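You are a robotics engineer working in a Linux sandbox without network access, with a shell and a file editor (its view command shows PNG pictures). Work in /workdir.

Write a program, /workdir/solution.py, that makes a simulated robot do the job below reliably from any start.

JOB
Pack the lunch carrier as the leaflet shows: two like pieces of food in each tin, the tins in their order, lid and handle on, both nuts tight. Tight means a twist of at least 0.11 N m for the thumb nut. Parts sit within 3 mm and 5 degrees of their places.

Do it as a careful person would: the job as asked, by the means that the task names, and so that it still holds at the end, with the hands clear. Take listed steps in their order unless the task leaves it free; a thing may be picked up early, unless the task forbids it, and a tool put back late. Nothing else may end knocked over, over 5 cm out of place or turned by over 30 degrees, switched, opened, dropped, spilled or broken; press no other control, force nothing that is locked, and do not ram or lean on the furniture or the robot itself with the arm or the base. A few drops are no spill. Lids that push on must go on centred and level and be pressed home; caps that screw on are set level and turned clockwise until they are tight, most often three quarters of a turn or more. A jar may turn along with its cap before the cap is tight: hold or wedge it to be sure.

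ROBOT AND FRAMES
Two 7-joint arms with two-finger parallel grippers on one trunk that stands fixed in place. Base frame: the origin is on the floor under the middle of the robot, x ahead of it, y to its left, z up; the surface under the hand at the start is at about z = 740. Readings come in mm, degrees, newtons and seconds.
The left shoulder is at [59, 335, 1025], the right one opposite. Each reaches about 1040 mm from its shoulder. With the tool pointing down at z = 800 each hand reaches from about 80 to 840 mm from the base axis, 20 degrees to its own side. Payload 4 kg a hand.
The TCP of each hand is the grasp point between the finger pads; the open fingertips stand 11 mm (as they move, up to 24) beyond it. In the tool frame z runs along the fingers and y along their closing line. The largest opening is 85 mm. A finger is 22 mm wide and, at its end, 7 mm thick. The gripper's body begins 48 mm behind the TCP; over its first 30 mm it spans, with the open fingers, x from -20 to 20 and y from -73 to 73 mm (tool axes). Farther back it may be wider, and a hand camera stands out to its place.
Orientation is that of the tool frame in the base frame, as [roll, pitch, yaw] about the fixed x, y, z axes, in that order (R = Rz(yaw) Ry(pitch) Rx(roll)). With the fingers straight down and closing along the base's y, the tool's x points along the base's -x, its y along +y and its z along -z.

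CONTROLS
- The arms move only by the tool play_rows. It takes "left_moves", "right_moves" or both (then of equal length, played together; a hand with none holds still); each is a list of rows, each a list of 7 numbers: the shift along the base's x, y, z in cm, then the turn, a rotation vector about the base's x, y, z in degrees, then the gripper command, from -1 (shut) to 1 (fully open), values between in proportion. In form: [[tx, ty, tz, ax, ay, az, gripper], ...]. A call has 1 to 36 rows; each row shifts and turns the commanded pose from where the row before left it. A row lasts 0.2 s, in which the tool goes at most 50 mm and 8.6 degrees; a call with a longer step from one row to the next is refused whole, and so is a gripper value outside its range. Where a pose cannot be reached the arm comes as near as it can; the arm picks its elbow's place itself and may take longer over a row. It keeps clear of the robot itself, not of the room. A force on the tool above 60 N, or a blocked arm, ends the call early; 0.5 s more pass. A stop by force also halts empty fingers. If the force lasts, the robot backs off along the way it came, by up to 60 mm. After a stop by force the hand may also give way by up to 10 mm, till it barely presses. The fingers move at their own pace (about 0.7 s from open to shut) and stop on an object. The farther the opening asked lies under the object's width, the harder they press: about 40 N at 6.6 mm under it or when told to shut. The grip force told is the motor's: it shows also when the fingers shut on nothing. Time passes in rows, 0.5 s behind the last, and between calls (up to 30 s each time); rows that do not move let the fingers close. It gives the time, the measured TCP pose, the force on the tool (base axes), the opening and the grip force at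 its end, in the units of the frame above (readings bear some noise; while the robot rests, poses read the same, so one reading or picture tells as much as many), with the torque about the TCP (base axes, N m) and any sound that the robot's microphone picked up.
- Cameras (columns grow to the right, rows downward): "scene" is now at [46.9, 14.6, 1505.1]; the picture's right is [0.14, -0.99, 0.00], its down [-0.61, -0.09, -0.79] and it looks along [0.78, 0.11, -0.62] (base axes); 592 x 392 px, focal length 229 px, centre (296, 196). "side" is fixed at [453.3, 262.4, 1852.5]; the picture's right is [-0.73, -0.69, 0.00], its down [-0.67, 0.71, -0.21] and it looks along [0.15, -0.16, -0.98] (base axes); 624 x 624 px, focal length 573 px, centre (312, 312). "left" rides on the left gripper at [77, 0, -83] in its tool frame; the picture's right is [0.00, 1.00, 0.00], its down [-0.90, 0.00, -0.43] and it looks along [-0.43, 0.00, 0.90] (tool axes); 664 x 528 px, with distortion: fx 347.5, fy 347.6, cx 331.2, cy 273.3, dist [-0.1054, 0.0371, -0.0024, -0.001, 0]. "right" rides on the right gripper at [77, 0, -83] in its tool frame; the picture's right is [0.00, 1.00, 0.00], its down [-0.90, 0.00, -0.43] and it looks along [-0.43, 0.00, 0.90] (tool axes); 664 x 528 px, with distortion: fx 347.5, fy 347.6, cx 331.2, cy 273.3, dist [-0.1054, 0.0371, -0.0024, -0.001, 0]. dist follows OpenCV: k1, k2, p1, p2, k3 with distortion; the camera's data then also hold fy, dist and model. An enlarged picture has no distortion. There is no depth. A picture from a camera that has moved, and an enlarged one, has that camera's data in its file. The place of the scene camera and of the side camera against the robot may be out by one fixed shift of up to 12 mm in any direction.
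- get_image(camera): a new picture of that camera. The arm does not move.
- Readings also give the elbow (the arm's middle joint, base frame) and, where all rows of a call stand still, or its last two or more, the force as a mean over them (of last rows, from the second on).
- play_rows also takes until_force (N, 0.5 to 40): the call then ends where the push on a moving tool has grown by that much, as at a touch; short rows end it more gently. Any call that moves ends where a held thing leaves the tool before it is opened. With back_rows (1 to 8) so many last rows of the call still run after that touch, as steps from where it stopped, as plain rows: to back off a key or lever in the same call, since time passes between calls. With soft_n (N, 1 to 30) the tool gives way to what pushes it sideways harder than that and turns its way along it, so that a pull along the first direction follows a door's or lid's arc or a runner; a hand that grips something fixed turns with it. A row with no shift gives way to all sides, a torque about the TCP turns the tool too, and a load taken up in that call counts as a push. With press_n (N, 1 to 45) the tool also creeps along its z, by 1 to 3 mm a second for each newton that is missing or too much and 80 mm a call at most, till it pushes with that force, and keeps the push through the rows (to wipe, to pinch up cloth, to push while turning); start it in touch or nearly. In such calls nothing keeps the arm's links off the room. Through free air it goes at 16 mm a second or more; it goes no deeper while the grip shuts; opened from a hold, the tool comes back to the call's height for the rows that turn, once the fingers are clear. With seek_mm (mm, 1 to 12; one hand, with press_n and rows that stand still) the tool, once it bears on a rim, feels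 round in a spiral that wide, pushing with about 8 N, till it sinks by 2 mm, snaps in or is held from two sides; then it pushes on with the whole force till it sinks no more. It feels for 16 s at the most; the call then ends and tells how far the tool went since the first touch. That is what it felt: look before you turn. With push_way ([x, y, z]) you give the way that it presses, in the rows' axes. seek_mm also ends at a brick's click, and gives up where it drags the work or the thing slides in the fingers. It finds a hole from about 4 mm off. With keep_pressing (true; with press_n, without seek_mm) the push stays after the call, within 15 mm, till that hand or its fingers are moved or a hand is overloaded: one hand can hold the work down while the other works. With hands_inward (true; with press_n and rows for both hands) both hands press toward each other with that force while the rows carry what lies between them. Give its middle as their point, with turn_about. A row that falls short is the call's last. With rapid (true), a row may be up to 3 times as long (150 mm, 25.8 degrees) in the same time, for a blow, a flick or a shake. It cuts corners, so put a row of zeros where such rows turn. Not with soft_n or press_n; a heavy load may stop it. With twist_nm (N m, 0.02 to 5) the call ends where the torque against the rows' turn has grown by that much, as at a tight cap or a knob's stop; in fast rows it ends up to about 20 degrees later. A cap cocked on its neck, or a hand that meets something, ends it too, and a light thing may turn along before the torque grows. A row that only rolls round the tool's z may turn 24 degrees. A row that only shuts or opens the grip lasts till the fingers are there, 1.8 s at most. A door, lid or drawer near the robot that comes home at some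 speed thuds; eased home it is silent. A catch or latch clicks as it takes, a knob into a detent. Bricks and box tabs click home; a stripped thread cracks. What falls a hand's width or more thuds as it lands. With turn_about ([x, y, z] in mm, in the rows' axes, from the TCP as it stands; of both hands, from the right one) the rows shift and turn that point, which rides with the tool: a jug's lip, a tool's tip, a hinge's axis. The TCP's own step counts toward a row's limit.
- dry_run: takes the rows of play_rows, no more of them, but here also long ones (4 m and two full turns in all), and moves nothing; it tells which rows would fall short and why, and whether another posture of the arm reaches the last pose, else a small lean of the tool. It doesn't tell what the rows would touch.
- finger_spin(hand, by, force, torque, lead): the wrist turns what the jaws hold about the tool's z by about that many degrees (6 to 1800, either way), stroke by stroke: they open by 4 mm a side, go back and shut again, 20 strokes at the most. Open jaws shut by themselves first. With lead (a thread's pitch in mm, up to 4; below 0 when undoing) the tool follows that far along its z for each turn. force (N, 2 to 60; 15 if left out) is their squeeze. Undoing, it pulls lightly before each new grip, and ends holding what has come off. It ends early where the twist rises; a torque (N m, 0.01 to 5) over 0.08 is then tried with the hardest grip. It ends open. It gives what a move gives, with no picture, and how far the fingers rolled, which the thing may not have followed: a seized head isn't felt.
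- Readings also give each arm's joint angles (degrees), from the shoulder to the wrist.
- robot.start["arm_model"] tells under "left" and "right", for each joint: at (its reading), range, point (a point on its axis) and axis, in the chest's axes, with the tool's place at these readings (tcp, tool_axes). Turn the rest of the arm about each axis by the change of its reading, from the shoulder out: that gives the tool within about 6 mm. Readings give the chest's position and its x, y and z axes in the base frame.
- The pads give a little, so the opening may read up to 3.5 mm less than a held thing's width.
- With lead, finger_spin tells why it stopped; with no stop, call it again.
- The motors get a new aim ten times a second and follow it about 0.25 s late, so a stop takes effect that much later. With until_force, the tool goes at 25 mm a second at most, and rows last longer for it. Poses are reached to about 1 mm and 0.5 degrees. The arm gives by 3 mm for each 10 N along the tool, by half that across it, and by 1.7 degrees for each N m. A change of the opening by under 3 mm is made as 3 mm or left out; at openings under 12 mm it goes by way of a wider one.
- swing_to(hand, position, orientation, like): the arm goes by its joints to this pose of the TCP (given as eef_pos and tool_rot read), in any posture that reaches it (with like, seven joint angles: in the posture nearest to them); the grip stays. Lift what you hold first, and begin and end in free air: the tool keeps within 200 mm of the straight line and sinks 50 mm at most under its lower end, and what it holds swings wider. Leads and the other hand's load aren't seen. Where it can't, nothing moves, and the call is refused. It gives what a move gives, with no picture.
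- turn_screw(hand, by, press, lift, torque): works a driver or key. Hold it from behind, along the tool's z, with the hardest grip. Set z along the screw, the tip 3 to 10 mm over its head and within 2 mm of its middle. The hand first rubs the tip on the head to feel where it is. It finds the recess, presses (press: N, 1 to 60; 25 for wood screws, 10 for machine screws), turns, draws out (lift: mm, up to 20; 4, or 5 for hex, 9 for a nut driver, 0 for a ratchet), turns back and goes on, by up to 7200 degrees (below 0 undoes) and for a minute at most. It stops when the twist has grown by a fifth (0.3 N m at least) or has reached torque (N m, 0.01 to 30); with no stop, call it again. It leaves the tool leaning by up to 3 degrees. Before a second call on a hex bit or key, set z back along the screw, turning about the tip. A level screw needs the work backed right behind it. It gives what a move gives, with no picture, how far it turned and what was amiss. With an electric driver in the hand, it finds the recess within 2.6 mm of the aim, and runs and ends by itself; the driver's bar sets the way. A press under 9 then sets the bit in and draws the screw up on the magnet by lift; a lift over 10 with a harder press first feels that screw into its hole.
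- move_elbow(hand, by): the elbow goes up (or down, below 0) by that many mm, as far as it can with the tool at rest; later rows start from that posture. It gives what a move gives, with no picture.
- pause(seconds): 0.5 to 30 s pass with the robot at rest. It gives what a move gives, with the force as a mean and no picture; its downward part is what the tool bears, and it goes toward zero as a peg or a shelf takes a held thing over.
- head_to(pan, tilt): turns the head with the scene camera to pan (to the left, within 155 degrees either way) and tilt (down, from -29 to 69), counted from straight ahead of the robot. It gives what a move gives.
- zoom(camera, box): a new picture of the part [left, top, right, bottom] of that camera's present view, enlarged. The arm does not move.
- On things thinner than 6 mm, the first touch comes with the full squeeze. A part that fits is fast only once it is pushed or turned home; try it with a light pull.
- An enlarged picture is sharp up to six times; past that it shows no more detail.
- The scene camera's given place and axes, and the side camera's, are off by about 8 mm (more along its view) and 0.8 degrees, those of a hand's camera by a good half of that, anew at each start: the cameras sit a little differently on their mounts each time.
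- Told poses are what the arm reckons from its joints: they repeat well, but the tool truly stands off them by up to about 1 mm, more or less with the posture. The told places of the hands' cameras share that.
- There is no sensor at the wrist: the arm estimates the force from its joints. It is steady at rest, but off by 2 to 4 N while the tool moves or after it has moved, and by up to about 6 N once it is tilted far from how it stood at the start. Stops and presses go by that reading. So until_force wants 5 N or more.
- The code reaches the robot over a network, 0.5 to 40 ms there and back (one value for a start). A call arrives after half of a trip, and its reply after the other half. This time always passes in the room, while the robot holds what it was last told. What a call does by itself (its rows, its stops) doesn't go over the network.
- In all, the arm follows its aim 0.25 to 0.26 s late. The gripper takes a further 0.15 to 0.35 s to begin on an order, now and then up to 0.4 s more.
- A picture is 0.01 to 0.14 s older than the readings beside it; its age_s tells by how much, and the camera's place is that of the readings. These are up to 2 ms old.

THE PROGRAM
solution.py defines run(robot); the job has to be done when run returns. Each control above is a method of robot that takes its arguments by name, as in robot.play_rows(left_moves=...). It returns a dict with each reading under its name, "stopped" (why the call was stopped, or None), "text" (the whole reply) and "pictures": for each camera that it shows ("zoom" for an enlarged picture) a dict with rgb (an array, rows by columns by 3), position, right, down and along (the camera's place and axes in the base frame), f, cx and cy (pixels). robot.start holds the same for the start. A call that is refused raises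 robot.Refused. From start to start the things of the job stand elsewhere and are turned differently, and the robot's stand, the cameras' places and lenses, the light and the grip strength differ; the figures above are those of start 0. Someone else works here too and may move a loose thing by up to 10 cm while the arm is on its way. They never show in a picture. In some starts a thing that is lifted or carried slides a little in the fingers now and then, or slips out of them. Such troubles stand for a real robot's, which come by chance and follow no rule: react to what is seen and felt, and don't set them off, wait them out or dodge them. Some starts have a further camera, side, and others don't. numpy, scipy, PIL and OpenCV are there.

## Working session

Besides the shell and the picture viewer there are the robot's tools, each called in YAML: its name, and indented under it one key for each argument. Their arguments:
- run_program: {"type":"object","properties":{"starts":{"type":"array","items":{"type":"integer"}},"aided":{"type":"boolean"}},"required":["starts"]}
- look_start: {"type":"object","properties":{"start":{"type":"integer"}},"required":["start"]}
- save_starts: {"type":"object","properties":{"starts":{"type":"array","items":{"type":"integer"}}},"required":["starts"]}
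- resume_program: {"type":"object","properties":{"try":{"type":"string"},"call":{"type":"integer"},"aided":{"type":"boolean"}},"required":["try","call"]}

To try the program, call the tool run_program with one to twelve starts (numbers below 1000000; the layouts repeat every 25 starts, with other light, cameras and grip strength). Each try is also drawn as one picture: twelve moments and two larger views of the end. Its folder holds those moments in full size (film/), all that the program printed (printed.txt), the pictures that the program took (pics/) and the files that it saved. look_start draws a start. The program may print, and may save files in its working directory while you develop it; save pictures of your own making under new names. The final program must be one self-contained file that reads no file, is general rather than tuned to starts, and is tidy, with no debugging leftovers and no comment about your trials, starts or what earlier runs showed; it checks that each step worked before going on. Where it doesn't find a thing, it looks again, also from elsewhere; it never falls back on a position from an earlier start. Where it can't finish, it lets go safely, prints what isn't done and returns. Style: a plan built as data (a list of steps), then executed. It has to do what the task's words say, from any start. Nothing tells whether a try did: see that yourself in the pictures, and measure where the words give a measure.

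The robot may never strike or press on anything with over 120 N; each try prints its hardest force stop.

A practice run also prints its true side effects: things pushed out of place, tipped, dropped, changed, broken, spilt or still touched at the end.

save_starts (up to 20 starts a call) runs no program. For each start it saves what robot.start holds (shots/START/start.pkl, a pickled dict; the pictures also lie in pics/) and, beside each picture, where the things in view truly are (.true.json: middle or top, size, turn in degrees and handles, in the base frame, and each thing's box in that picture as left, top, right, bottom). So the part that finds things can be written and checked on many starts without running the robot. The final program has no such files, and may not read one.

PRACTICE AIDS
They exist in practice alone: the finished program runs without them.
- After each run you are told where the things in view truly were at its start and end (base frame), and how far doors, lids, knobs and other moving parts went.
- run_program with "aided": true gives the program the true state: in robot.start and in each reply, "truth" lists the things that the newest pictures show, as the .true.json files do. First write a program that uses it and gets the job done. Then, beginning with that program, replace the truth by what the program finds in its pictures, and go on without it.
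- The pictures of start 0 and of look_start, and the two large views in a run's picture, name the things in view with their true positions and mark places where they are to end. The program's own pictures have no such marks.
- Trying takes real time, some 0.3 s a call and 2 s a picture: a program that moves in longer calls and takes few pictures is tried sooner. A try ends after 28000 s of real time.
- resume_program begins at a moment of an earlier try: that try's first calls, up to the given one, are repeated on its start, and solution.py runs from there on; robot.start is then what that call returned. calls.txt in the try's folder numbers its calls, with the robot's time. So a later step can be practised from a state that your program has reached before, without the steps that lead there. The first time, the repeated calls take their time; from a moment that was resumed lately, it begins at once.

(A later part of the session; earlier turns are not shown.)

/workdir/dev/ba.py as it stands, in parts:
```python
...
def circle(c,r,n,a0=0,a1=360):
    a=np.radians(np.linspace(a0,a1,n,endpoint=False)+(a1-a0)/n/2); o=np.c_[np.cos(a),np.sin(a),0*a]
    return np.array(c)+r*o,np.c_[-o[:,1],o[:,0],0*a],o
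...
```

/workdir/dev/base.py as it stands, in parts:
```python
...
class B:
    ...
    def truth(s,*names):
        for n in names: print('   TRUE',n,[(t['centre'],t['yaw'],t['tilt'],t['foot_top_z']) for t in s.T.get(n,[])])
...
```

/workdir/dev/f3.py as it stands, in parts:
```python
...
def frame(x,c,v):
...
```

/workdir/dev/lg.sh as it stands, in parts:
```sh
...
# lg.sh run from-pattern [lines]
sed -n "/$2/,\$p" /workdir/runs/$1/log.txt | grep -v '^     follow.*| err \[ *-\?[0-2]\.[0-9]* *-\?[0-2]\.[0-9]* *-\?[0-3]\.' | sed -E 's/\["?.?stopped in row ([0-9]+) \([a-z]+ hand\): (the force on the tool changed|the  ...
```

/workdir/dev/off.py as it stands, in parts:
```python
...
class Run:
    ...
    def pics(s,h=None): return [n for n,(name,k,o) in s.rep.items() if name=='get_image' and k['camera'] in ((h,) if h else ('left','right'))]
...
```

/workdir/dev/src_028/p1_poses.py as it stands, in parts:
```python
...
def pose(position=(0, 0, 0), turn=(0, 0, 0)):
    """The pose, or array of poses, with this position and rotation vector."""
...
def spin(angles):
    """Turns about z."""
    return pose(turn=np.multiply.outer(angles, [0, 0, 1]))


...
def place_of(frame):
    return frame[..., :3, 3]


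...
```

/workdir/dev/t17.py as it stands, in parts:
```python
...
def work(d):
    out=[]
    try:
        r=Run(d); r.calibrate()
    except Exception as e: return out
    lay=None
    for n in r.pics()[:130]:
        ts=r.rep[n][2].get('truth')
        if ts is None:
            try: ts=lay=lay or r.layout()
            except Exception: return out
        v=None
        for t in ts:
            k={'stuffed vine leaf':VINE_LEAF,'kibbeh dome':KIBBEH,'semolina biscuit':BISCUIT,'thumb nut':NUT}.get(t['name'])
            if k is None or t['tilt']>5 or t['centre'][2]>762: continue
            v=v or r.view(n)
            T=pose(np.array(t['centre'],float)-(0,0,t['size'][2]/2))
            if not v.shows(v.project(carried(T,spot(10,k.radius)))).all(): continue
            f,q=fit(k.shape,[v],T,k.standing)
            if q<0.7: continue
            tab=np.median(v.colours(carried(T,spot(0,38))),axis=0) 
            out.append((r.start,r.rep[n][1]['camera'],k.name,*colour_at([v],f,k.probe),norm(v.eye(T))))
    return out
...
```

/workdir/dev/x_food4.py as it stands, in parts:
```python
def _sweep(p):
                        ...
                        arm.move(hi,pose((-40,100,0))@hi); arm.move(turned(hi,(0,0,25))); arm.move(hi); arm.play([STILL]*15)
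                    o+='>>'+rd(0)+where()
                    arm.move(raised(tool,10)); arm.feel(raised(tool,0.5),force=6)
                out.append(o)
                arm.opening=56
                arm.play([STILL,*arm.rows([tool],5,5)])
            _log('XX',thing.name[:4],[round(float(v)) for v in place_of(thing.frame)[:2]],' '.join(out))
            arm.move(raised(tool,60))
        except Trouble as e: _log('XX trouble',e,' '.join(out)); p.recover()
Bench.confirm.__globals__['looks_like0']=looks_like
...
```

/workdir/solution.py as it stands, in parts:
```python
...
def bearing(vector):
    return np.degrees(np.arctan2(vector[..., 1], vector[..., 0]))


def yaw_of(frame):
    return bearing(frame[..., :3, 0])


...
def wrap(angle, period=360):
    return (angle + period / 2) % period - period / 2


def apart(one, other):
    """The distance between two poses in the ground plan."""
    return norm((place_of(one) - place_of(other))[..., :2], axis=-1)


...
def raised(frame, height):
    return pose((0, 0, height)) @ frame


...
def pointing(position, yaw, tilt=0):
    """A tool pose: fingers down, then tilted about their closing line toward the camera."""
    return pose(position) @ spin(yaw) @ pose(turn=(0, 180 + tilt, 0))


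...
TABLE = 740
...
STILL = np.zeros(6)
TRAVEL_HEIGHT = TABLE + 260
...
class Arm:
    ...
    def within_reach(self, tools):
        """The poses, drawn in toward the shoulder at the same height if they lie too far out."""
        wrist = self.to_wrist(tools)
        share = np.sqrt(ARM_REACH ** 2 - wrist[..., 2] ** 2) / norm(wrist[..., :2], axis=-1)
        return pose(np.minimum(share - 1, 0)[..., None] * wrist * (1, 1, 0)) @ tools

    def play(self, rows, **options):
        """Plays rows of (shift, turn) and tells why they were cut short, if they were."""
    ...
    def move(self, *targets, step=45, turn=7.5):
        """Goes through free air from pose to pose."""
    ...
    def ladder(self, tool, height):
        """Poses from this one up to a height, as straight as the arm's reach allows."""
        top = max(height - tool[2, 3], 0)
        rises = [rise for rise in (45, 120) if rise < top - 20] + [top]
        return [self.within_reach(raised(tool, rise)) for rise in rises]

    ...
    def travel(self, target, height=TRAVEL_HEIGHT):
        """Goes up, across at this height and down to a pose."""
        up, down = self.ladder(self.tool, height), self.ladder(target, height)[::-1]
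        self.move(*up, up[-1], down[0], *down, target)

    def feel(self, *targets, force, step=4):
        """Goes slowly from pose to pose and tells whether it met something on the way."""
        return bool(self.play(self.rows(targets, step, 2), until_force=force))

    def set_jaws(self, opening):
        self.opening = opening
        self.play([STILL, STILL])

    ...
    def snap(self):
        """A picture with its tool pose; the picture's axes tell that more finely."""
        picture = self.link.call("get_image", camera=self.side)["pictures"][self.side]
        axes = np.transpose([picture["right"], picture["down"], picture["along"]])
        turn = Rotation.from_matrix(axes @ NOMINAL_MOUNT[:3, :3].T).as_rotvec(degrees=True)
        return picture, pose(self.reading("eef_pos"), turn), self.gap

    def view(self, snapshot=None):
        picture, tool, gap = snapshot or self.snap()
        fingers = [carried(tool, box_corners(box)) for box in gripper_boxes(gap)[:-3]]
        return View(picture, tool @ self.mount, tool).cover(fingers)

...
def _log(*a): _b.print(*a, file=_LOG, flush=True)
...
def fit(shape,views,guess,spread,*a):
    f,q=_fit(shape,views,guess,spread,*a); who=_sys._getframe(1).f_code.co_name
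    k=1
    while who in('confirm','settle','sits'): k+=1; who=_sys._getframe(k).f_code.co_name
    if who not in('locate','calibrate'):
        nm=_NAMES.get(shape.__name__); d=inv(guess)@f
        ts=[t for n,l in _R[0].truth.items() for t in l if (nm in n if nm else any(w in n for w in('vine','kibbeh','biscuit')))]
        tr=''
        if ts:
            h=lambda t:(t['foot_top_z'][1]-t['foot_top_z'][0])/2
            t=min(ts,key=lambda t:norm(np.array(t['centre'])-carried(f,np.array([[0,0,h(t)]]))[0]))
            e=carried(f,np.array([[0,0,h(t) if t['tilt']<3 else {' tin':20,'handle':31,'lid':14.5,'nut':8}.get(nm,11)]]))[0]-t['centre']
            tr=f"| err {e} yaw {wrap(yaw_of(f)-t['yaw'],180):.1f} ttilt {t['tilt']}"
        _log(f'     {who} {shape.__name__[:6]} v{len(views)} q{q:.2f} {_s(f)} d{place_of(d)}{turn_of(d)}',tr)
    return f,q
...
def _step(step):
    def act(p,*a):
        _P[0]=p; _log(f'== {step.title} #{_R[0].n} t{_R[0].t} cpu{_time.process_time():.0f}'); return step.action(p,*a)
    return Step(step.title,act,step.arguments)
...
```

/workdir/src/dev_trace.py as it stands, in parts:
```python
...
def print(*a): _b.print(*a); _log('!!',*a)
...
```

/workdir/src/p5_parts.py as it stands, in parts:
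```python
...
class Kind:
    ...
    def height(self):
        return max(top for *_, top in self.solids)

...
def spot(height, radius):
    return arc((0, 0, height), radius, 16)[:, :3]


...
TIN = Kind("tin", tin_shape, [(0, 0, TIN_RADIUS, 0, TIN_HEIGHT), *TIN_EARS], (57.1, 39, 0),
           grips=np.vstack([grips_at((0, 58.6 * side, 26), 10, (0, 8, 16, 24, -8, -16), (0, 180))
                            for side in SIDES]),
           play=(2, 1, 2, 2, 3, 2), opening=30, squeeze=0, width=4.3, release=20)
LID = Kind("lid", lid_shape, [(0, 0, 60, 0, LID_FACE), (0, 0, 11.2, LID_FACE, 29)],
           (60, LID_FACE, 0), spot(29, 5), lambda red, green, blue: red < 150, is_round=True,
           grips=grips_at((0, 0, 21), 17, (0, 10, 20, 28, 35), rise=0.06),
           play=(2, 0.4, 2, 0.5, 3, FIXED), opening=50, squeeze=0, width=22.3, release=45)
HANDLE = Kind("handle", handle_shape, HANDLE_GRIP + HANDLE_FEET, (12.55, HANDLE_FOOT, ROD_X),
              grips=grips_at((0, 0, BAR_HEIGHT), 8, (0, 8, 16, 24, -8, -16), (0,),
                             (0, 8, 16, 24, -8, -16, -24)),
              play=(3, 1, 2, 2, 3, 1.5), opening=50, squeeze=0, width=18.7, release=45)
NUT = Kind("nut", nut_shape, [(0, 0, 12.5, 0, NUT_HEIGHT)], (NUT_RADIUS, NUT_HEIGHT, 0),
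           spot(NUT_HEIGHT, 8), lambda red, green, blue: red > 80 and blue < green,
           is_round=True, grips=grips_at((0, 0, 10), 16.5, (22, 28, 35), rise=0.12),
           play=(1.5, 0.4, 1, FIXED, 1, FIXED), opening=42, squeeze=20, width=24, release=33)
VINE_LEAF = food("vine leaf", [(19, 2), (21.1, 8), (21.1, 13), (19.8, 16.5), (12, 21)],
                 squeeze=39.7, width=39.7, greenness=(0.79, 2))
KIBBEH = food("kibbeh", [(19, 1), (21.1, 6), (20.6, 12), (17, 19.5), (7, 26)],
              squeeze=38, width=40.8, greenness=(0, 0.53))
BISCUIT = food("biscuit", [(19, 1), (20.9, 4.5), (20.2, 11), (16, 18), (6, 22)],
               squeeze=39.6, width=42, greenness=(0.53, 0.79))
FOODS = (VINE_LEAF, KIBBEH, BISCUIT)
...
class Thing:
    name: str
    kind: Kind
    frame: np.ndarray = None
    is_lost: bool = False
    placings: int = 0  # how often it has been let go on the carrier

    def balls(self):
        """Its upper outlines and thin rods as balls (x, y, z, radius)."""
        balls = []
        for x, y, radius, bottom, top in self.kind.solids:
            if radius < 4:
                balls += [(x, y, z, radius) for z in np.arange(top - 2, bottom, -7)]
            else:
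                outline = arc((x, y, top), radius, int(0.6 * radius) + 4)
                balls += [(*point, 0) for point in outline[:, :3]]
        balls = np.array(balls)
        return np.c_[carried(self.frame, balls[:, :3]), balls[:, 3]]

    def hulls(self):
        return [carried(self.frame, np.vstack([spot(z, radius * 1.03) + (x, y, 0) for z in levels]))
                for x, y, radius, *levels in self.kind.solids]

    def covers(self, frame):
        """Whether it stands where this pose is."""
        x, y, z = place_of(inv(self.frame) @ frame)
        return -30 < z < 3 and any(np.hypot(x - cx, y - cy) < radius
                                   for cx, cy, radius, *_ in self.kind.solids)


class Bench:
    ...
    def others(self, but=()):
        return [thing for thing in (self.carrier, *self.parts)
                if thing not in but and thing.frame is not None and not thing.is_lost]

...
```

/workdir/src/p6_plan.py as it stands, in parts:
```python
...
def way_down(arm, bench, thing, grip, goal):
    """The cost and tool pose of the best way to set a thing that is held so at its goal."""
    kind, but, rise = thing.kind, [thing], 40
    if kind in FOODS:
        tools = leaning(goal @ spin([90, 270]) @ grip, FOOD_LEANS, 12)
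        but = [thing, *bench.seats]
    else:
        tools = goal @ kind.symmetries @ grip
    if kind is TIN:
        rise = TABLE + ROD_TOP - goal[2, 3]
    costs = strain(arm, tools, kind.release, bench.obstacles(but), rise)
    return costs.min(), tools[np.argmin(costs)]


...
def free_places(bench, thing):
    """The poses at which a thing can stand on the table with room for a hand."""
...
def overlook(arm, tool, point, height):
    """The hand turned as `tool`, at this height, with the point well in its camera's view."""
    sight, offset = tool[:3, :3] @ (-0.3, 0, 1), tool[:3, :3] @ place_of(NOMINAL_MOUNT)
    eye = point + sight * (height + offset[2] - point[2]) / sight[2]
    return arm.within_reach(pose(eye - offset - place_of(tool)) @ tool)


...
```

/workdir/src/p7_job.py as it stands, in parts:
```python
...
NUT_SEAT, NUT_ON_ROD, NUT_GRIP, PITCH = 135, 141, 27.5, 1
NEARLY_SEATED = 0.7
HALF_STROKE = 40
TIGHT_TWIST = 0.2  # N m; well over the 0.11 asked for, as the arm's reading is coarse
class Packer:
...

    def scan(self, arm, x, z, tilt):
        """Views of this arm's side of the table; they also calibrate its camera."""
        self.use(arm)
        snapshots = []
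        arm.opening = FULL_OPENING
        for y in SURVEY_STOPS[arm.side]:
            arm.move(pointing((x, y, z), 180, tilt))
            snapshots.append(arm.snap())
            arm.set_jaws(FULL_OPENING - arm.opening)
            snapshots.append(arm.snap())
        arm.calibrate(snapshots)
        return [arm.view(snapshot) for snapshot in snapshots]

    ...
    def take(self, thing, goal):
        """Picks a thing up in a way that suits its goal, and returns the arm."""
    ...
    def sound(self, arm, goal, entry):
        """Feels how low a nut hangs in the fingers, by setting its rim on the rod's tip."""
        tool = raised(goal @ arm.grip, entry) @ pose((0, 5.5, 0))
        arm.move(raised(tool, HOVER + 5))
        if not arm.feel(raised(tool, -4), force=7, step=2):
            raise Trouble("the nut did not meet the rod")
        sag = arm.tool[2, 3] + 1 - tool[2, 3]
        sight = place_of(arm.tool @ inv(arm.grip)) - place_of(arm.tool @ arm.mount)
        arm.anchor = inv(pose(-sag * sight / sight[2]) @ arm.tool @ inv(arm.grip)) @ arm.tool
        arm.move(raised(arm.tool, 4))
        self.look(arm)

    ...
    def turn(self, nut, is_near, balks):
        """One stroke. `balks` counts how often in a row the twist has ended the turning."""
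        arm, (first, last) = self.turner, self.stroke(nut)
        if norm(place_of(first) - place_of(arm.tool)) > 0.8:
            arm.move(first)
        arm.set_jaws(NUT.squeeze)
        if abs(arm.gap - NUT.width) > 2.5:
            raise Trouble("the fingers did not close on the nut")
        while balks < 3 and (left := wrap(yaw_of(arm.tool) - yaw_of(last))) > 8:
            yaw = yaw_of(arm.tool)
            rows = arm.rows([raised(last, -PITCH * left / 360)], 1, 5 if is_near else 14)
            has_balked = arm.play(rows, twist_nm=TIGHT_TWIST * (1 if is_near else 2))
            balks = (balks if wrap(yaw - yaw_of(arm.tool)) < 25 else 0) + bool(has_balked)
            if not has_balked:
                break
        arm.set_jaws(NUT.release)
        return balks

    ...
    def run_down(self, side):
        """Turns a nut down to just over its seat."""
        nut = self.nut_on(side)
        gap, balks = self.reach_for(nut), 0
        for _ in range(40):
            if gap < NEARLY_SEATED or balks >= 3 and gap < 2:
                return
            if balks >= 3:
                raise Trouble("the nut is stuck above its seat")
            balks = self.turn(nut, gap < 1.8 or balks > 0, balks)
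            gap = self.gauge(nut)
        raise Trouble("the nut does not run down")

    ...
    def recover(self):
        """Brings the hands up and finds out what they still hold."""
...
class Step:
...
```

```bash
cd /workdir; export OMP_NUM_THREADS=1; cat > dev/t22.py <<'E'
from off import *
import re
rows=[]
for d in sorted(sum((glob.glob(f'/workdir/runs/{p}_*') for p in sys.argv[1:]),[])):
    r=Run(d); ns=sorted(r.rep); hov=None
    for i,n in enumerate(ns):
        name,k,o=r.rep[n]
        if name!='play_rows': continue
        h='left' if 'left_moves' in k else 'right'; m=k[h+'_moves']
        if abs((m[0][6]+1)*42.5-50)<0.1 and 36<r.read[n-1][h+'_finger_gap']<44 and len(m)==2:
            r.link.readings=r.read[n-1]; tool=r.arms[h].tool
            nxt=[j for j in r.pics() if j>n]; prv=[j for j in r.pics() if j<n]
            if not nxt: continue
            def rel(j):
                T=r.rep[j][2]['truth']; c=[t for t in T if 'frame' in t['name']]; F=[t for t in T if any(w in t['name'] for w in('vine','kibbeh','bisc'))]
                if not c or not F: return None
                f=min(F,key=lambda t:norm(np.array(t['centre'])-place_of(tool)+(0,0,12)))
                C=pose(c[0]['centre'],(0,0,c[0]['yaw'])); p=place_of(inv(C)@pose(f['centre']))
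                if p[1]<0: C=C@spin(180); p=place_of(inv(C)@pose(f['centre']))
                return f,C,p
            a,b=rel(prv[-1]),rel(nxt[0])
            if not a or not b: continue
            ax=-(inv(b[1])@tool)[:3,2]
            rows.append((a[0]['tilt'],f"{d[-11:]} {n} {b[0]['name'][-6:]} ptilt {a[0]['tilt']} toolleans {np.degrees(ax[:2]).round(0)} hover {(a[2][:2]-(0,29)).round(1)} end {(b[2][:2]-(0,29)).round(1)}",norm(b[2][:2]-(0,29))))
for lo,hi in((0,2),(3,7),(8,30)):
    x=[r for r in rows if lo<=r[0]<=hi]; print(lo,hi,len(x),np.percentile([r[2] for r in x],[50,90,100]) if x else '')
for t,s,e in rows:
    if e>2.2 : print(s)
E
cd dev; python3 t22.py 029 | cut -c1-140;  python3 t22.py 023 | cut -c1-140 | head -8
```

```text
0 2 43 [1.1  2.   3.24]
3 7 12 [1.04 2.4  3.25]
8 30 11 [2.43 4.35 4.37]
029_start13 115 e leaf ptilt 5 toolleans [ 2. -1.] hover [ 0.5 -1.1] end [ 1.2 -3. ]
029_start13 221 h dome ptilt 5 toolleans [ 1. -1.] hover [-0.8 -0.6] end [-0.1 -2.4]
029_start13 297 iscuit ptilt 10 toolleans [-2. -2.] hover [ 0.5 -1.1] end [-0.1 -2.4]
029_start14 144 e leaf ptilt 10 toolleans [ 2. -2.] hover [-0.1 -2.1] end [-0.6 -3.4]
029_start14 250 h dome ptilt 10 toolleans [ 2. -2.] hover [-0.5 -1.1] end [-0.6 -3.4]
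029_start17 214 h dome ptilt 0 toolleans [-1.  1.] hover [-0.5  0.1] end [-0.2  2.3]
029_start18 210 h dome ptilt 0 toolleans [-1. -5.] hover [1.7 0.5] end [1.8 2.7]
029_start20 84 e leaf ptilt 0 toolleans [ 0. -0.] hover [-0.  -0.8] end [-1.5 -2.5]
029_start20 160 h dome ptilt 0 toolleans [1. 1.] hover [-1.  -1.2] end [-1.5 -2.5]
029_start21 110 e leaf ptilt 10 toolleans [ 2. -2.] hover [-0.  -0.8] end [-0.7 -4.3]
029_start22 294 iscuit ptilt 10 toolleans [ 2. -2.] hover [-1.5 -0.4] end [-2.2 -1.6]
029_start24 154 e leaf ptilt 10 toolleans [-2. -2.] hover [ 0.8 -2.1] end [ 0.8 -2.1]
029_start24 230 h dome ptilt 10 toolleans [ 2. -2.] hover [ 0.2 -0.2] end [ 0.6 -4.3]
0 2 34 [1.12 2.05 2.81]
3 7 7 [0.95 2.28 2.49]
8 30 1 [2.08 2.08 2.08]
/023_start1 262 h dome ptilt 5 toolleans [ 1. -1.] hover [-0.  2.] end [2.4 0.6]
/023_start4 129 e leaf ptilt 0 toolleans [-0.  0.] hover [-2.7  0.9] end [-1.9  2.1]
/023_start4 149 e leaf ptilt 0 toolleans [1. 0.] hover [ 2.5 -0.2] end [ 1.7 -1.4]
```

```bash
cd /workdir; export OMP_NUM_THREADS=1; F='s/\["?.?stopped in row ([0-9]+) \([a-z]+ hand\): (the force on the tool changed|the held thing left)[^]]*\]/STOP\1/; s/\{.until_force.: ([0-9]+)\}/uf\1/; s/ Tz [-0-9.]+//; s/ j7 [-0-9.]+//; s/ +/ /g; s/\[[^]]*\] \[[^]]*\] g/g/'; for s in 15 20 21; do echo "-- $s"; grep -v 'follow\|approach\|aim' runs/029_start$s/log.txt | awk '!(/look/ && p) {print} {p=/look/}' | grep -B3 -A3 '^!! .*held thing' | grep -v '^==' | sed -E "$F" | cut -c1-125; done; sed -n '/== pack the vine/,/not in the hand/p' runs/029_start15/log.txt | grep '^  #' | tail -13 | sed -E "$F" | cut -c1-80
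```

```text
-- 15
 look <lambd v1 q0.06 [562. 181. 794.] y164.6 t0.1 d[-0. 0. -0.7][-0. -0. -0.] | err [-5. -0. 36.] yaw 8.6 ttilt 5
!! pack the vine leaf: the vine leaf is not in the hand
 #103 l 175.0 n8 [562.6 181.4 837.4] g 38.1 0.1 STOP1
!! pack the vine leaf: the left arm stopped in row 1 (left hand): the held thing left the tool; the commanded pose is now the
 #104 l 176.9 n7 [ 562.2 181.4 1030.2] g 38.1 0.0 
 #105 l 179.6 n0 [ 429.7 480.7 1019.8] g 38.1 0.2 
-- 20
 #253 r 366.3 n4 [ 599.1 -222.5 792.5] g 42.4 7.9 
 look <lambd v1 q0.69 [ 599.2 -222.3 768.5] y-135.0 t0.2 d[ 0. -0. -0.][ 0. 0. -0.] | err [ 0.2 0.7 -0. ] yaw -68.0 ttilt 0
 #255 r 367.7 n19 [ 599. -222.8 883.1] g 40.0 0.0 STOP4
!! pack the biscuit: the right arm stopped in row 4 (right hand): the held thing left the tool; the commanded pose is now the
 #256 r 368.9 n3 [ 599. -222.3 928.9] g 40.0 0.1 
 look <lambd v1 q-0.01 [ 599.2 -222. 904.7] y-134.9 t0.4 d[-0. 0. -0.2][-0. 0. 0.] | err [ -1.9 2.9 160.7] yaw -67.9 ttilt 0
 #258 r 370.5 n5 [ 598.4 -222.8 1030.8] g 40.0 0.0 
--
 #557 l 751.5 n4 [699.6 314.6 793.7] g 24.8 19.3 
 look nut_sh v1 q0.70 [706.4 314.7 765.9] y180.0 t0.2 d[-0.4 -0.1 0.3][ 0. -0.2 -0. ] | err [ 0.4 -0.3 -0.1] yaw 36.0 ttilt 0
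 #559 l 753.3 n18 [699.1 314.9 978.9] g 19.6 0.2 ['heard: thud', 'stopped in row 7 (left hand): the held thing left the tool;
!! pack the nut: the left arm stopped in row 7 (left hand): the held thing left the tool; the commanded pose is now the measu
 #560 l 754.3 n2 [699.1 314.9 979.1] g 19.6 0.0 
 look nut_sh v1 q0.10 [707.6 314.8 950.8] y180.0 t0.3 d[-1.9 -0. -0.2][ 0. -0.2 0. ] | err [121.6 101.8 75.8] yaw -35.0 ttilt
 #562 l 755.5 n3 [ 698.9 314.7 1029.5] g 19.6 0.1 
-- 21
 #257 l 374.8 n1 [ 551.7 -159. 768.5] g 42.1 5.3 
 #258 l 375.5 n1 [ 551.7 -159. 768.5] g 42.1 5.6 
 #259 l 376.8 n4 [ 551.6 -158.7 793.3] g 38.9 0.1 STOP4
!! pack the biscuit: the left arm stopped in row 4 (left hand): the held thing left the tool; the commanded pose is now the m
 #260 l 378.6 n6 [ 546.1 -153.8 930. ] g 38.9 0.1 
 look <lambd v1 q0.10 [ 546.3 -153.8 905.8] y135.0 t0.3 d[0. 0. 0.3][-0. 0. 0.] | err [ -4.7 5.1 161.8] yaw 8.0 ttilt 0
 #262 l 380.2 n5 [ 517.8 -125.6 1029.7] g 38.9 0.1 
--
 #377 l 531.1 n4 [755.7 291.6 793.9] g 24.8 19.3 
 look nut_sh v1 q0.70 [762.6 291.6 765. ] y-180.0 t0.1 d[ 0.2 -0. 0.3][-0. -0.1 -0. ] | err [-0.4 -0.4 -0. ] yaw 48.0 ttilt 0
 #379 l 532.9 n24 [756.3 291.2 930.7] g 19.7 0.2 STOP5
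!! pack the nut: the left arm stopped in row 5 (left hand): the held thing left the tool; the commanded pose is now the measu
 #380 l 534.5 n2 [756.6 291.4 973.8] g 19.7 0.1 
 look nut_sh v1 q0.08 [764.6 291.3 948.8] y-180.0 t2.8 d[-0.7 0. -0.1][-0. -0.1 0. ] | err [ 2. -0.7 208.8] yaw 81.0 ttilt 0
 #382 l 536.5 n3 [ 756.3 291. 1031.7] g 19.7 0.0 
 #865 l 1165.4 n5 [608.5 247.6 999.8] g 33.7 0.0 
 #866 l 1169.7 n19 [ 581.8 168.5 1019.3] g 33.7 0.1 
 #868 l 1172.1 n9 [568. 103.5 932.6] g 33.7 0.0 
 #870 l 1174.3 n6 [569.2 103.5 933.6] g 33.7 0.1 
 #872 l 1176.5 n8 [568.6 101.9 902.4] g 33.7 0.0 uf7 
 #873 l 1178.0 n2 [568.7 102. 902.4] g 24.8 22.4 
 #874 l 1180.9 n16 [568.5 102.8 902.1] g 24.4 20.7 {'twist_nm': 0.2} ['stopped i
 #875 l 1181.8 n10 [568.5 102.8 902. ] g 24.4 21.4 {'twist_nm': 0.2} ['stopped i
 #876 l 1182.6 n9 [568.5 103.2 902. ] g 24.4 21.4 {'twist_nm': 0.2} ['stopped in
 #877 l 1183.9 n2 [568.6 103.2 902.1] g 33.7 0.0 
 #878 l 1185.3 n4 [568.8 102. 902.3] g 33.7 0.0 
 #880 l 1187.4 n6 [568.3 102.6 903.3] g 33.7 0.1 
 #882 l 1192.8 n24 [ 430.7 480.5 1019.2] g 33.7 0.1 
```

```bash
cd /workdir; python3 - <<'E'
def sub(f,a,b):
    s=open(f).read(); assert s.count(a)==1,(f,a,s.count(a)); open(f,'w').write(s.replace(a,b))
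P5,P6,P7='src/p5_parts.py','src/p6_plan.py','src/p7_job.py'
sub(P6,"FOOD_LEANS, 12)","FOOD_LEANS, 24)")
sub(P7,"arm.feel(raised(tool, -4), force=7, step=2)","arm.feel(raised(tool, -9), force=7, step=2)")
sub(P5,"    placings: int = 0  # how often it has been let go on the carrier\n","    placings: int = 0  # how often it has been let go on the carrier\n    wound: float = 0   # how far a nut has been turned on its rod\n")
sub(P7,'''            balks = (balks if wrap(yaw - yaw_of(arm.tool)) < 25 else 0) + bool(has_balked)
''','''            progress = wrap(yaw - yaw_of(arm.tool))
            nut.wound += progress
            balks = (balks if progress < 25 else 0) + bool(has_balked)
''')
sub(P7,'''            if gap < NEARLY_SEATED or balks >= 3 and gap < 2:
                return''','''            if gap < 0.3 or gap < 2 and (nut.wound > RUN_DOWN or balks >= 3):
                return''')
sub(P7,"NEARLY_SEATED = 0.7\n","RUN_DOWN = 360 * (NUT_ON_ROD - NUT_SEAT - 0.6) / PITCH  # the turn that leaves a nut just loose\n")
sub(P7,'''    def scan(self, arm, x, z, tilt):''','''    def circle(self, arm, point, height, distance):
        """Views of a point from all round, with the hand at this height."""
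        views = []
        tool = pointing(point, bearing(point - arm.shoulder) + 180, 15)
        for shift in spot(0, distance)[::4]:
            arm.travel(overlook(arm, tool, point + shift, height), height)
            views.append(arm.view())
        return views

    def scan(self, arm, x, z, tilt):''')
E
cat > dev/x_mess.py <<'E'

def _truth(thing,near):
    key={'nut':'thumb nut','lid':'lid','handle':'handle'}.get(thing.name,thing.name)
    return [t for n,l in _R[0].truth.items() for t in l if key in n]
def _mess(p):
    b=p.bench; rng=np.random.default_rng(int(abs(place_of(b.carrier.frame)[0]*100)))
    order=[t for k in (NUT,KIBBEH,VINE_LEAF,BISCUIT,HANDLE,LID,TIN) for t in b.parts if t.kind is k]
    seen=set(); jobs=[]
    for t in order: jobs+= [(t,t.kind in FOODS and t.kind in seen)]; seen.add(t.kind)
    jobs+=[(t,False) for t in order if t.kind in (NUT,HANDLE)]
    done=set()
    for thing,tilted in jobs:
        if thing in done: continue
        try:
            places=free_places(b,thing); goal=places[np.argmin(apart(places,pose((680,place_of(thing.frame)[1],0)))+rng.uniform(0,80,len(places)))] if tilted else thing.frame
            if tilted: arm=p.take(thing,goal)
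            else: arm=p.take(thing,raised(goal,0) if thing.kind not in FOODS else goal)
            h=rng.uniform(40,200 if thing.kind in(NUT,HANDLE,LID) else 140)
            if tilted:
                pt=place_of(goal)+(0,0,rng.uniform(55,110))
                arm.travel(pointing(pt,bearing(pt-arm.shoulder)+180+rng.uniform(-40,40),rng.uniform(45,62)),950)
                arm.set_jaws(thing.kind.opening)
            else:
                arm.move(arm.within_reach(raised(arm.tool,max(h-45,0))))
                arm.opening=thing.kind.opening
                side=rng.normal(0,1,2)*(rng.random()<.3)*15
                arm.play([[*side,12,0,0,0]]*4+[STILL])
            drop=place_of(arm.tool@inv(arm.grip)); arm.load=None; drop[2]=TABLE
            arm.move(*arm.ladder(arm.tool,TRAVEL_HEIGHT+20))
            n0=_R[0].n; cands=[]
            tool=pointing(drop,bearing(drop-arm.shoulder)+180,15)
            for shift in spot(0,75)[::4]:
                arm.travel(overlook(arm,tool,drop+shift,TRAVEL_HEIGHT+20)); arm.snap(); cands=_truth(thing,drop) or cands
            twin=[o for o in b.parts if o is not thing and o.name==thing.name]
            cands=[t for t in cands if not any(norm(place_of(o.frame)[:2]-t['centre'][:2])<15 for o in twin)] or cands
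            if not cands: _log('XX',thing.name,'gone'); thing.is_lost=True; done.add(thing); continue
            t=min(cands,key=lambda t:norm(drop-t['centre'])); c=np.array(t['centre'],float); n1=_R[0].n
            if t['foot_top_z'][0]<700: _log('XX',thing.name,'floor'); thing.is_lost=True; done.add(thing); continue
            thing.frame=pose((*c[:2],t['foot_top_z'][0]),(0,0,t['yaw']))
            top=max(o.frame[2,3]+o.kind.height for o in b.others() if apart(o.frame,thing.frame)<250+o.kind.radius-63)
            if thing.kind in (NUT,HANDLE,*FOODS) or t['tilt']>8: p.circle(arm,np.r_[c[:2],TABLE+10],max(top+45,TABLE+110,t['foot_top_z'][1]+45),65)
            _log('XX',thing.name.replace(' ','_'),int(tilted),round(h),'far',n0,n1,_R[0].n,'drop',*drop[:2].round(),'true',*c,t['foot_top_z'][0],t['yaw'],t['tilt'],'moved',round(norm(c[:2]-drop[:2])))
            if t['tilt']>8: done.add(thing)
        except Trouble as e:
            _log('XX trouble',thing.name,e); done.add(thing)
            for a in p.arms: a.load=None
            p.recover()
_wd=way_down
def way_down(arm,bench,thing,grip,goal): return 0,goal@grip
PLAN=[PLAN[0],_step(Step('mess',_mess))]
E
./build.sh; cat dev/x_mess.py >> solution.py; python3 -m py_compile solution.py; rm -rf __pycache__
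```

```text
(no output)
```

run_program:
  starts: [0,3,7,12,19,23]
  aided: true

```text
start 0: the program ran to its end; ended at 614 s after 458 calls; force stops 0; side effects: none; picture: runs/030_start0/film.png
truly, at the start (base frame, mm): carrier frame middle [735.0, 100.0, 813.0], turned -90.0 degrees; green tin middle [587.0, 306.0, 760.0], turned -75.0 degrees; stuffed vine leaf middle [575.0, -245.0, 755.0], turned -10.0 degrees; stuffed vine leaf middle [645.0, -95.0, 755.0], turned 30.0 degrees; red tin middle [618.0, 531.0, 760.0], turned 19.0 degrees; kibbeh dome middle [575.0, -95.0, 757.0], turned -90.0 degrees; kibbeh dome middle [645.0, -170.0, 757.0], turned 70.0 degrees; yellow tin middle [836.0, 301.0, 760.0], turned -78.0 degrees; semolina biscuit middle [575.0, -170.0, 755.0], turned -50.0 degrees; semolina biscuit middle [645.0, -245.0, 755.0], turned 110.0 degrees; carrier lid middle [827.0, -78.0, 754.0], turned 79.0 degrees; carrier handle middle [854.0, -225.0, 771.0], turned -28.0 degrees; thumb nut middle [706.0, 338.0, 748.0], turned -123.0 degrees; thumb nut middle [619.0, 68.0, 748.0], turned -17.0 degrees; blue platter middle [610.0, -170.0, 746.0], turned -90.0 degrees
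truly, at the end (base frame, mm): carrier frame middle [735.0, 100.0, 813.0], turned -90.0 degrees; green tin middle [588.0, 299.0, 760.0], turned -74.0 degrees; stuffed vine leaf middle [573.0, -250.0, 755.0], turned -21.0 degrees; stuffed vine leaf middle [896.0, 43.0, 751.0], turned -21.0 degrees; red tin middle [606.0, 537.0, 760.0], turned 19.0 degrees; kibbeh dome middle [608.0, 102.0, 753.0], turned -44.0 degrees; kibbeh dome middle [644.0, -170.0, 757.0], turned 74.0 degrees; yellow tin middle [870.0, 233.0, 760.0], turned -73.0 degrees; semolina biscuit middle [575.0, -169.0, 755.0], turned -49.0 degrees; semolina biscuit middle [868.0, 135.0, 762.0], turned 155.0 degrees; carrier lid middle [839.0, -51.0, 754.0], turned 78.0 degrees; carrier handle middle [833.0, -264.0, 753.0], turned -30.0 degrees; thumb nut middle [762.0, 283.0, 748.0], turned 163.0 degrees; thumb nut middle [551.0, -12.0, 748.0], turned -11.0 degrees; blue platter middle [610.0, -170.0, 746.0], turned -90.0 degrees; carrier leaflet middle [1056.0, 184.0, 873.0], turned -91.0 degrees
The lunch carrier is packed.

start 3: the program ran to its end; ended at 499 s after 355 calls; force stops 0; side effects: none; picture: runs/030_start3/film.png
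truly, at the start (base frame, mm): carrier frame middle [779.0, 191.0, 813.0], turned -168.0 degrees; green tin middle [580.0, 438.0, 760.0], turned -86.0 degrees; stuffed vine leaf middle [608.0, -140.0, 755.0], turned 1.0 degrees; stuffed vine leaf middle [649.0, 20.0, 755.0], turned 41.0 degrees; red tin middle [709.0, 641.0, 760.0], turned 149.0 degrees; kibbeh dome middle [581.0, 7.0, 757.0], turned -79.0 degrees; kibbeh dome middle [663.0, -54.0, 757.0], turned 81.0 degrees; yellow tin middle [788.0, 422.0, 760.0], turned -88.0 degrees; semolina biscuit middle [594.0, -67.0, 755.0], turned -39.0 degrees; semolina biscuit middle [677.0, -128.0, 755.0], turned 121.0 degrees; carrier lid middle [841.0, 2.0, 754.0], turned -145.0 degrees; carrier handle middle [625.0, -253.0, 771.0], turned 169.0 degrees; thumb nut middle [619.0, 134.0, 748.0], turned 92.0 degrees; thumb nut middle [595.0, 263.0, 748.0], turned -7.0 degrees; blue platter middle [629.0, -60.0, 746.0], turned -79.0 degrees
truly, at the end (base frame, mm): carrier frame middle [779.0, 191.0, 813.0], turned -168.0 degrees; green tin middle [584.0, 439.0, 760.0], turned -86.0 degrees; stuffed vine leaf middle [610.0, -144.0, 755.0], turned 2.0 degrees; stuffed vine leaf middle [571.0, 157.0, 751.0], turned 169.0 degrees; red tin middle [725.0, 649.0, 760.0], turned 150.0 degrees; kibbeh dome middle [822.0, -139.0, 753.0], turned -58.0 degrees; kibbeh dome middle [667.0, -37.0, 757.0], turned 77.0 degrees; yellow tin middle [783.0, 423.0, 760.0], turned -87.0 degrees; semolina biscuit middle [595.0, -67.0, 755.0], turned -38.0 degrees; semolina biscuit middle [619.0, 230.0, 751.0], turned 37.0 degrees; carrier lid middle [843.0, 2.0, 754.0], turned -146.0 degrees; carrier handle middle [625.0, -253.0,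 771.0], turned 169.0 degrees; thumb nut middle [602.0, 106.0, 748.0], turned -168.0 degrees; thumb nut middle [596.0, 303.0, 748.0], turned 16.0 degrees
The lunch carrier is packed.

start 7: the program ran to its end; ended at 504 s after 370 calls; force stops 0; side effects: none; picture: runs/030_start7/film.png
truly, at the start (base frame, mm): carrier frame middle [626.0, 124.0, 813.0], turned -178.0 degrees; green tin middle [559.0, 377.0, 760.0], turned 2.0 degrees; stuffed vine leaf middle [502.0, -238.0, 755.0], turned -16.0 degrees; stuffed vine leaf middle [588.0, -96.0, 755.0], turned 24.0 degrees; red tin middle [750.0, 505.0, 760.0], turned -89.0 degrees; kibbeh dome middle [518.0, -88.0, 757.0], turned -96.0 degrees; kibbeh dome middle [580.0, -171.0, 757.0], turned 64.0 degrees; yellow tin middle [735.0, 294.0, 760.0], turned -94.0 degrees; semolina biscuit middle [510.0, -163.0, 755.0], turned -56.0 degrees; semolina biscuit middle [571.0, -245.0, 755.0], turned 104.0 degrees; carrier lid middle [726.0, -34.0, 754.0], turned -171.0 degrees; carrier handle middle [780.0, -308.0, 771.0], turned 50.0 degrees; thumb nut middle [494.0, 49.0, 748.0], turned -84.0 degrees; thumb nut middle [797.0, 135.0, 748.0], turned 59.0 degrees; blue platter middle [545.0, -167.0, 746.0], turned -96.0 degrees
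truly, at the end (base frame, mm): carrier frame middle [626.0, 124.0, 813.0], turned -178.0 degrees; green tin middle [561.0, 372.0, 760.0], turned 1.0 degrees; stuffed vine leaf middle [725.0, -278.0, 751.0], turned -21.0 degrees; stuffed vine leaf middle [587.0, -96.0, 755.0], turned 22.0 degrees; red tin middle [745.0, 504.0, 760.0], turned -90.0 degrees; kibbeh dome middle [696.0, -151.0, 754.0], turned 103.0 degrees; kibbeh dome middle [593.0, -160.0, 757.0], turned 56.0 degrees; yellow tin middle [705.0, 236.0, 760.0], turned -93.0 degrees; semolina biscuit middle [507.0, -164.0, 755.0], turned -53.0 degrees; semolina biscuit middle [825.0, -169.0, 762.0], turned 97.0 degrees; carrier lid middle [728.0, -39.0, 754.0], turned -173.0 degrees; carrier handle middle [780.0, -308.0, 771.0], turned 50.0 degrees; thumb nut middle [521.0, 147.0, 752.0], turned 47.0 degrees; thumb nut middle [818.0, 193.0, 748.0], turned -124.0 degrees; blue platter middle [545.0, -167.0, 746.0], turned -96.0 degrees
The lunch carrier is packed.

start 12: the program ran to its end; ended at 496 s after 362 calls; force stops 0; side effects: none; picture: runs/030_start12/film.png
truly, at the start (base frame, mm): carrier frame middle [674.0, 204.0, 813.0], turned -17.0 degrees; green tin middle [609.0, 394.0, 760.0], turned -92.0 degrees; stuffed vine leaf middle [603.0, -181.0, 755.0], turned -7.0 degrees; stuffed vine leaf middle [665.0, -28.0, 755.0], turned 33.0 degrees; red tin middle [777.0, 615.0, 760.0], turned -20.0 degrees; kibbeh dome middle [595.0, -31.0, 757.0], turned -87.0 degrees; kibbeh dome middle [669.0, -103.0, 757.0], turned 73.0 degrees; yellow tin middle [781.0, 391.0, 760.0], turned -90.0 degrees; semolina biscuit middle [599.0, -106.0, 755.0], turned -47.0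 degrees; semolina biscuit middle [672.0, -177.0, 755.0], turned 113.0 degrees; carrier lid middle [825.0, 18.0, 754.0], turned -178.0 degrees; carrier handle middle [845.0, -173.0, 771.0], turned 60.0 degrees; thumb nut middle [725.0, 70.0, 748.0], turned 163.0 degrees; thumb nut middle [539.0, 248.0, 748.0], turned -44.0 degrees; blue platter middle [634.0, -104.0, 746.0], turned -87.0 degrees
truly, at the end (base frame, mm): carrier frame middle [674.0, 204.0, 813.0], turned -16.0 degrees; green tin middle [604.0, 395.0, 760.0], turned -92.0 degrees; stuffed vine leaf middle [604.0, -183.0, 755.0], turned -6.0 degrees; stuffed vine leaf middle [612.0, 122.0, 751.0], turned 47.0 degrees; red tin middle [774.0, 608.0, 760.0], turned -19.0 degrees; kibbeh dome middle [768.0, -118.0, 753.0], turned -93.0 degrees; kibbeh dome middle [630.0, -98.0, 757.0], turned 75.0 degrees; yellow tin middle [777.0, 390.0, 760.0], turned -91.0 degrees; semolina biscuit middle [587.0, -93.0, 755.0], turned -42.0 degrees; semolina biscuit middle [825.0, 143.0, 751.0], turned 130.0 degrees; carrier lid middle [829.0, 19.0, 754.0], turned 177.0 degrees; carrier handle middle [845.0, -173.0, 771.0], turned 60.0 degrees; thumb nut middle [748.0, 130.0, 748.0], turned -157.0 degrees; thumb nut middle [507.0, 356.0, 752.0], turned -53.0 degrees; blue platter middle [634.0, -104.0, 746.0], turned -87.0 degrees
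The lunch carrier is packed.

start 19: the program ran to its end; ended at 505 s after 371 calls; force stops 0; side effects: none; picture: runs/030_start19/film.png
truly, at the start (base frame, mm): carrier frame middle [712.0, 221.0, 813.0], turned 177.0 degrees; green tin middle [540.0, 354.0, 760.0], turned -88.0 degrees; stuffed vine leaf middle [519.0, -84.0, 755.0], turned -8.0 degrees; stuffed vine leaf middle [583.0, 69.0, 755.0], turned 32.0 degrees; red tin middle [668.0, 656.0, 760.0], turned -104.0 degrees; kibbeh dome middle [513.0, 66.0, 757.0], turned -88.0 degrees; kibbeh dome middle [586.0, -6.0, 757.0], turned 72.0 degrees; yellow tin middle [784.0, 397.0, 760.0], turned -100.0 degrees; semolina biscuit middle [516.0, -9.0, 755.0], turned -48.0 degrees; semolina biscuit middle [589.0, -81.0, 755.0], turned 112.0 degrees; carrier lid middle [753.0, -14.0, 754.0], turned -87.0 degrees; carrier handle middle [750.0, -209.0, 771.0], turned 53.0 degrees; thumb nut middle [592.0, 205.0, 748.0], turned -14.0 degrees; thumb nut middle [661.0, 376.0, 748.0], turned 29.0 degrees; blue platter middle [551.0, -8.0, 746.0], turned -88.0 degrees
truly, at the end (base frame, mm): carrier frame middle [712.0, 221.0, 813.0], turned 177.0 degrees; green tin middle [540.0, 354.0, 760.0], turned -88.0 degrees; stuffed vine leaf middle [738.0, -156.0, 751.0], turned 3.0 degrees; stuffed vine leaf middle [581.0, 67.0, 755.0], turned 33.0 degrees; red tin middle [636.0, 629.0, 760.0], turned -104.0 degrees; kibbeh dome middle [777.0, 135.0, 754.0], turned -103.0 degrees; kibbeh dome middle [600.0, 5.0, 758.0], turned -137.0 degrees; yellow tin middle [643.0, 436.0, 769.0], turned -82.0 degrees; semolina biscuit middle [659.0, -201.0, 763.0], turned -65.0 degrees; semolina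 biscuit middle [589.0, -80.0, 755.0], turned 112.0 degrees; carrier lid middle [753.0, -11.0, 754.0], turned -87.0 degrees; carrier handle middle [750.0, -209.0, 771.0], turned 53.0 degrees; thumb nut middle [596.0, 168.0, 748.0], turned 8.0 degrees; thumb nut middle [689.0, 406.0, 748.0], turned -88.0 degrees
The lunch carrier is packed.

start 23: the program ran to its end; ended at 496 s after 370 calls; force stops 0; side effects: none; picture: runs/030_start23/film.png
truly, at the start (base frame, mm): carrier frame middle [722.0, 94.0, 813.0], turned 176.0 degrees; green tin middle [558.0, 308.0, 760.0], turned -32.0 degrees; stuffed vine leaf middle [536.0, -292.0, 755.0], turned -8.0 degrees; stuffed vine leaf middle [601.0, -139.0, 755.0], turned 32.0 degrees; red tin middle [610.0, 551.0, 760.0], turned 5.0 degrees; kibbeh dome middle [531.0, -142.0, 757.0], turned -88.0 degrees; kibbeh dome middle [604.0, -214.0, 757.0], turned 72.0 degrees; yellow tin middle [790.0, 279.0, 760.0], turned 89.0 degrees; semolina biscuit middle [534.0, -217.0, 755.0], turned -48.0 degrees; semolina biscuit middle [606.0, -289.0, 755.0], turned 112.0 degrees; carrier lid middle [754.0, -102.0, 754.0], turned -99.0 degrees; carrier handle middle [834.0, -275.0, 771.0], turned -78.0 degrees; thumb nut middle [529.0, 87.0, 748.0], turned 61.0 degrees; thumb nut middle [868.0, -25.0, 748.0], turned -6.0 degrees; blue platter middle [569.0, -216.0, 746.0], turned -88.0 degrees
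truly, at the end (base frame, mm): carrier frame middle [722.0, 94.0, 813.0], turned 176.0 degrees; green tin middle [558.0, 306.0, 760.0], turned -33.0 degrees; stuffed vine leaf middle [768.0, -335.0, 751.0], turned -77.0 degrees; stuffed vine leaf middle [602.0, -138.0, 755.0], turned 32.0 degrees; red tin middle [611.0, 544.0, 760.0], turned 5.0 degrees; kibbeh dome middle [689.0, -219.0, 754.0], turned -62.0 degrees; kibbeh dome middle [603.0, -214.0, 757.0], turned 74.0 degrees; yellow tin middle [781.0, 280.0, 760.0], turned 89.0 degrees; semolina biscuit middle [534.0, -217.0, 755.0], turned -47.0 degrees; semolina biscuit middle [631.0, -26.0, 751.0], turned 63.0 degrees; carrier lid middle [856.0, -100.0, 754.0], turned -102.0 degrees; carrier handle middle [834.0, -275.0, 771.0], turned -78.0 degrees; thumb nut middle [529.0, 69.0, 752.0], turned -4.0 degrees; thumb nut middle [848.0, -10.0, 748.0], turned 171.0 degrees; blue platter middle [569.0, -216.0, 746.0], turned -88.0 degrees
The lunch carrier is packed.
```

```bash
cd /workdir; grep -h '^XX' runs/030_*/log.txt | awk '$2=="trouble"||$3=="gone"||$3=="floor"{print; next} {k=$2 ($3?"T":""); a[k]=a[k] " " int($(NF-2)) "/" $NF "mm/h" $4} END{for(k in a) print k ":" a[k]}' | cut -c1-420
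```

```text
XX trouble handle there is no free place for the handle
XX trouble handle there is no free place for the handle
XX trouble handle there is no free place for the handle
XX trouble handle there is no free place for the handle
XX trouble lid the left arm stopped in row 4 (left hand): the held thing left the tool; the commanded pose is now the measured one
XX trouble handle there is no free place for the handle
green_tin: 0/22mm/h54 0/5mm/h85 0/1mm/h45 0/3mm/h88 0/4mm/h121 0/6mm/h76
biscuitT: 75/13mm/h121 180/43mm/h51 74/12mm/h66 180/44mm/h48 180/42mm/h81 77/14mm/h115
nut: 0/81mm/h103 0/79mm/h83 180/46mm/h84 0/1mm/h142 90/139mm/h91 180/190mm/h130 180/37mm/h51 180/42mm/h105 90/18mm/h155 180/66mm/h50 180/40mm/h61 180/32mm/h78 90/102mm/h126 180/57mm/h96
lid: 0/14mm/h75 0/3mm/h175 0/11mm/h40 0/26mm/h125 0/5mm/h177
red_tin: 0/35mm/h65 0/8mm/h72 0/48mm/h136 0/6mm/h102 0/35mm/h59 0/5mm/h61
kibbeh: 0/1mm/h114 29/63mm/h76 168/78mm/h94 0/1mm/h95 0/28mm/h67 0/17mm/h88
yellow_tin: 0/13mm/h85 0/5mm/h44 9/146mm/h125 0/10mm/h115 0/5mm/h102 0/67mm/h117
vine_leafT: 0/17mm/h128 0/11mm/h133 0/23mm/h90 0/23mm/h66 180/71mm/h49 0/24mm/h74
vine_leaf: 0/6mm/h110 0/3mm/h96 0/2mm/h46 0/2mm/h44 0/4mm/h115 0/0mm/h79
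kibbehT: 0/18mm/h80 180/43mm/h91 168/41mm/h116 168/45mm/h80 0/18mm/h89 168/47mm/h134
handle: 94/45mm/h77
biscuit: 0/0mm/h46 0/15mm/h136 0/1mm/h67 0/0mm/h107 0/1mm/h66 0/3mm/h135
```

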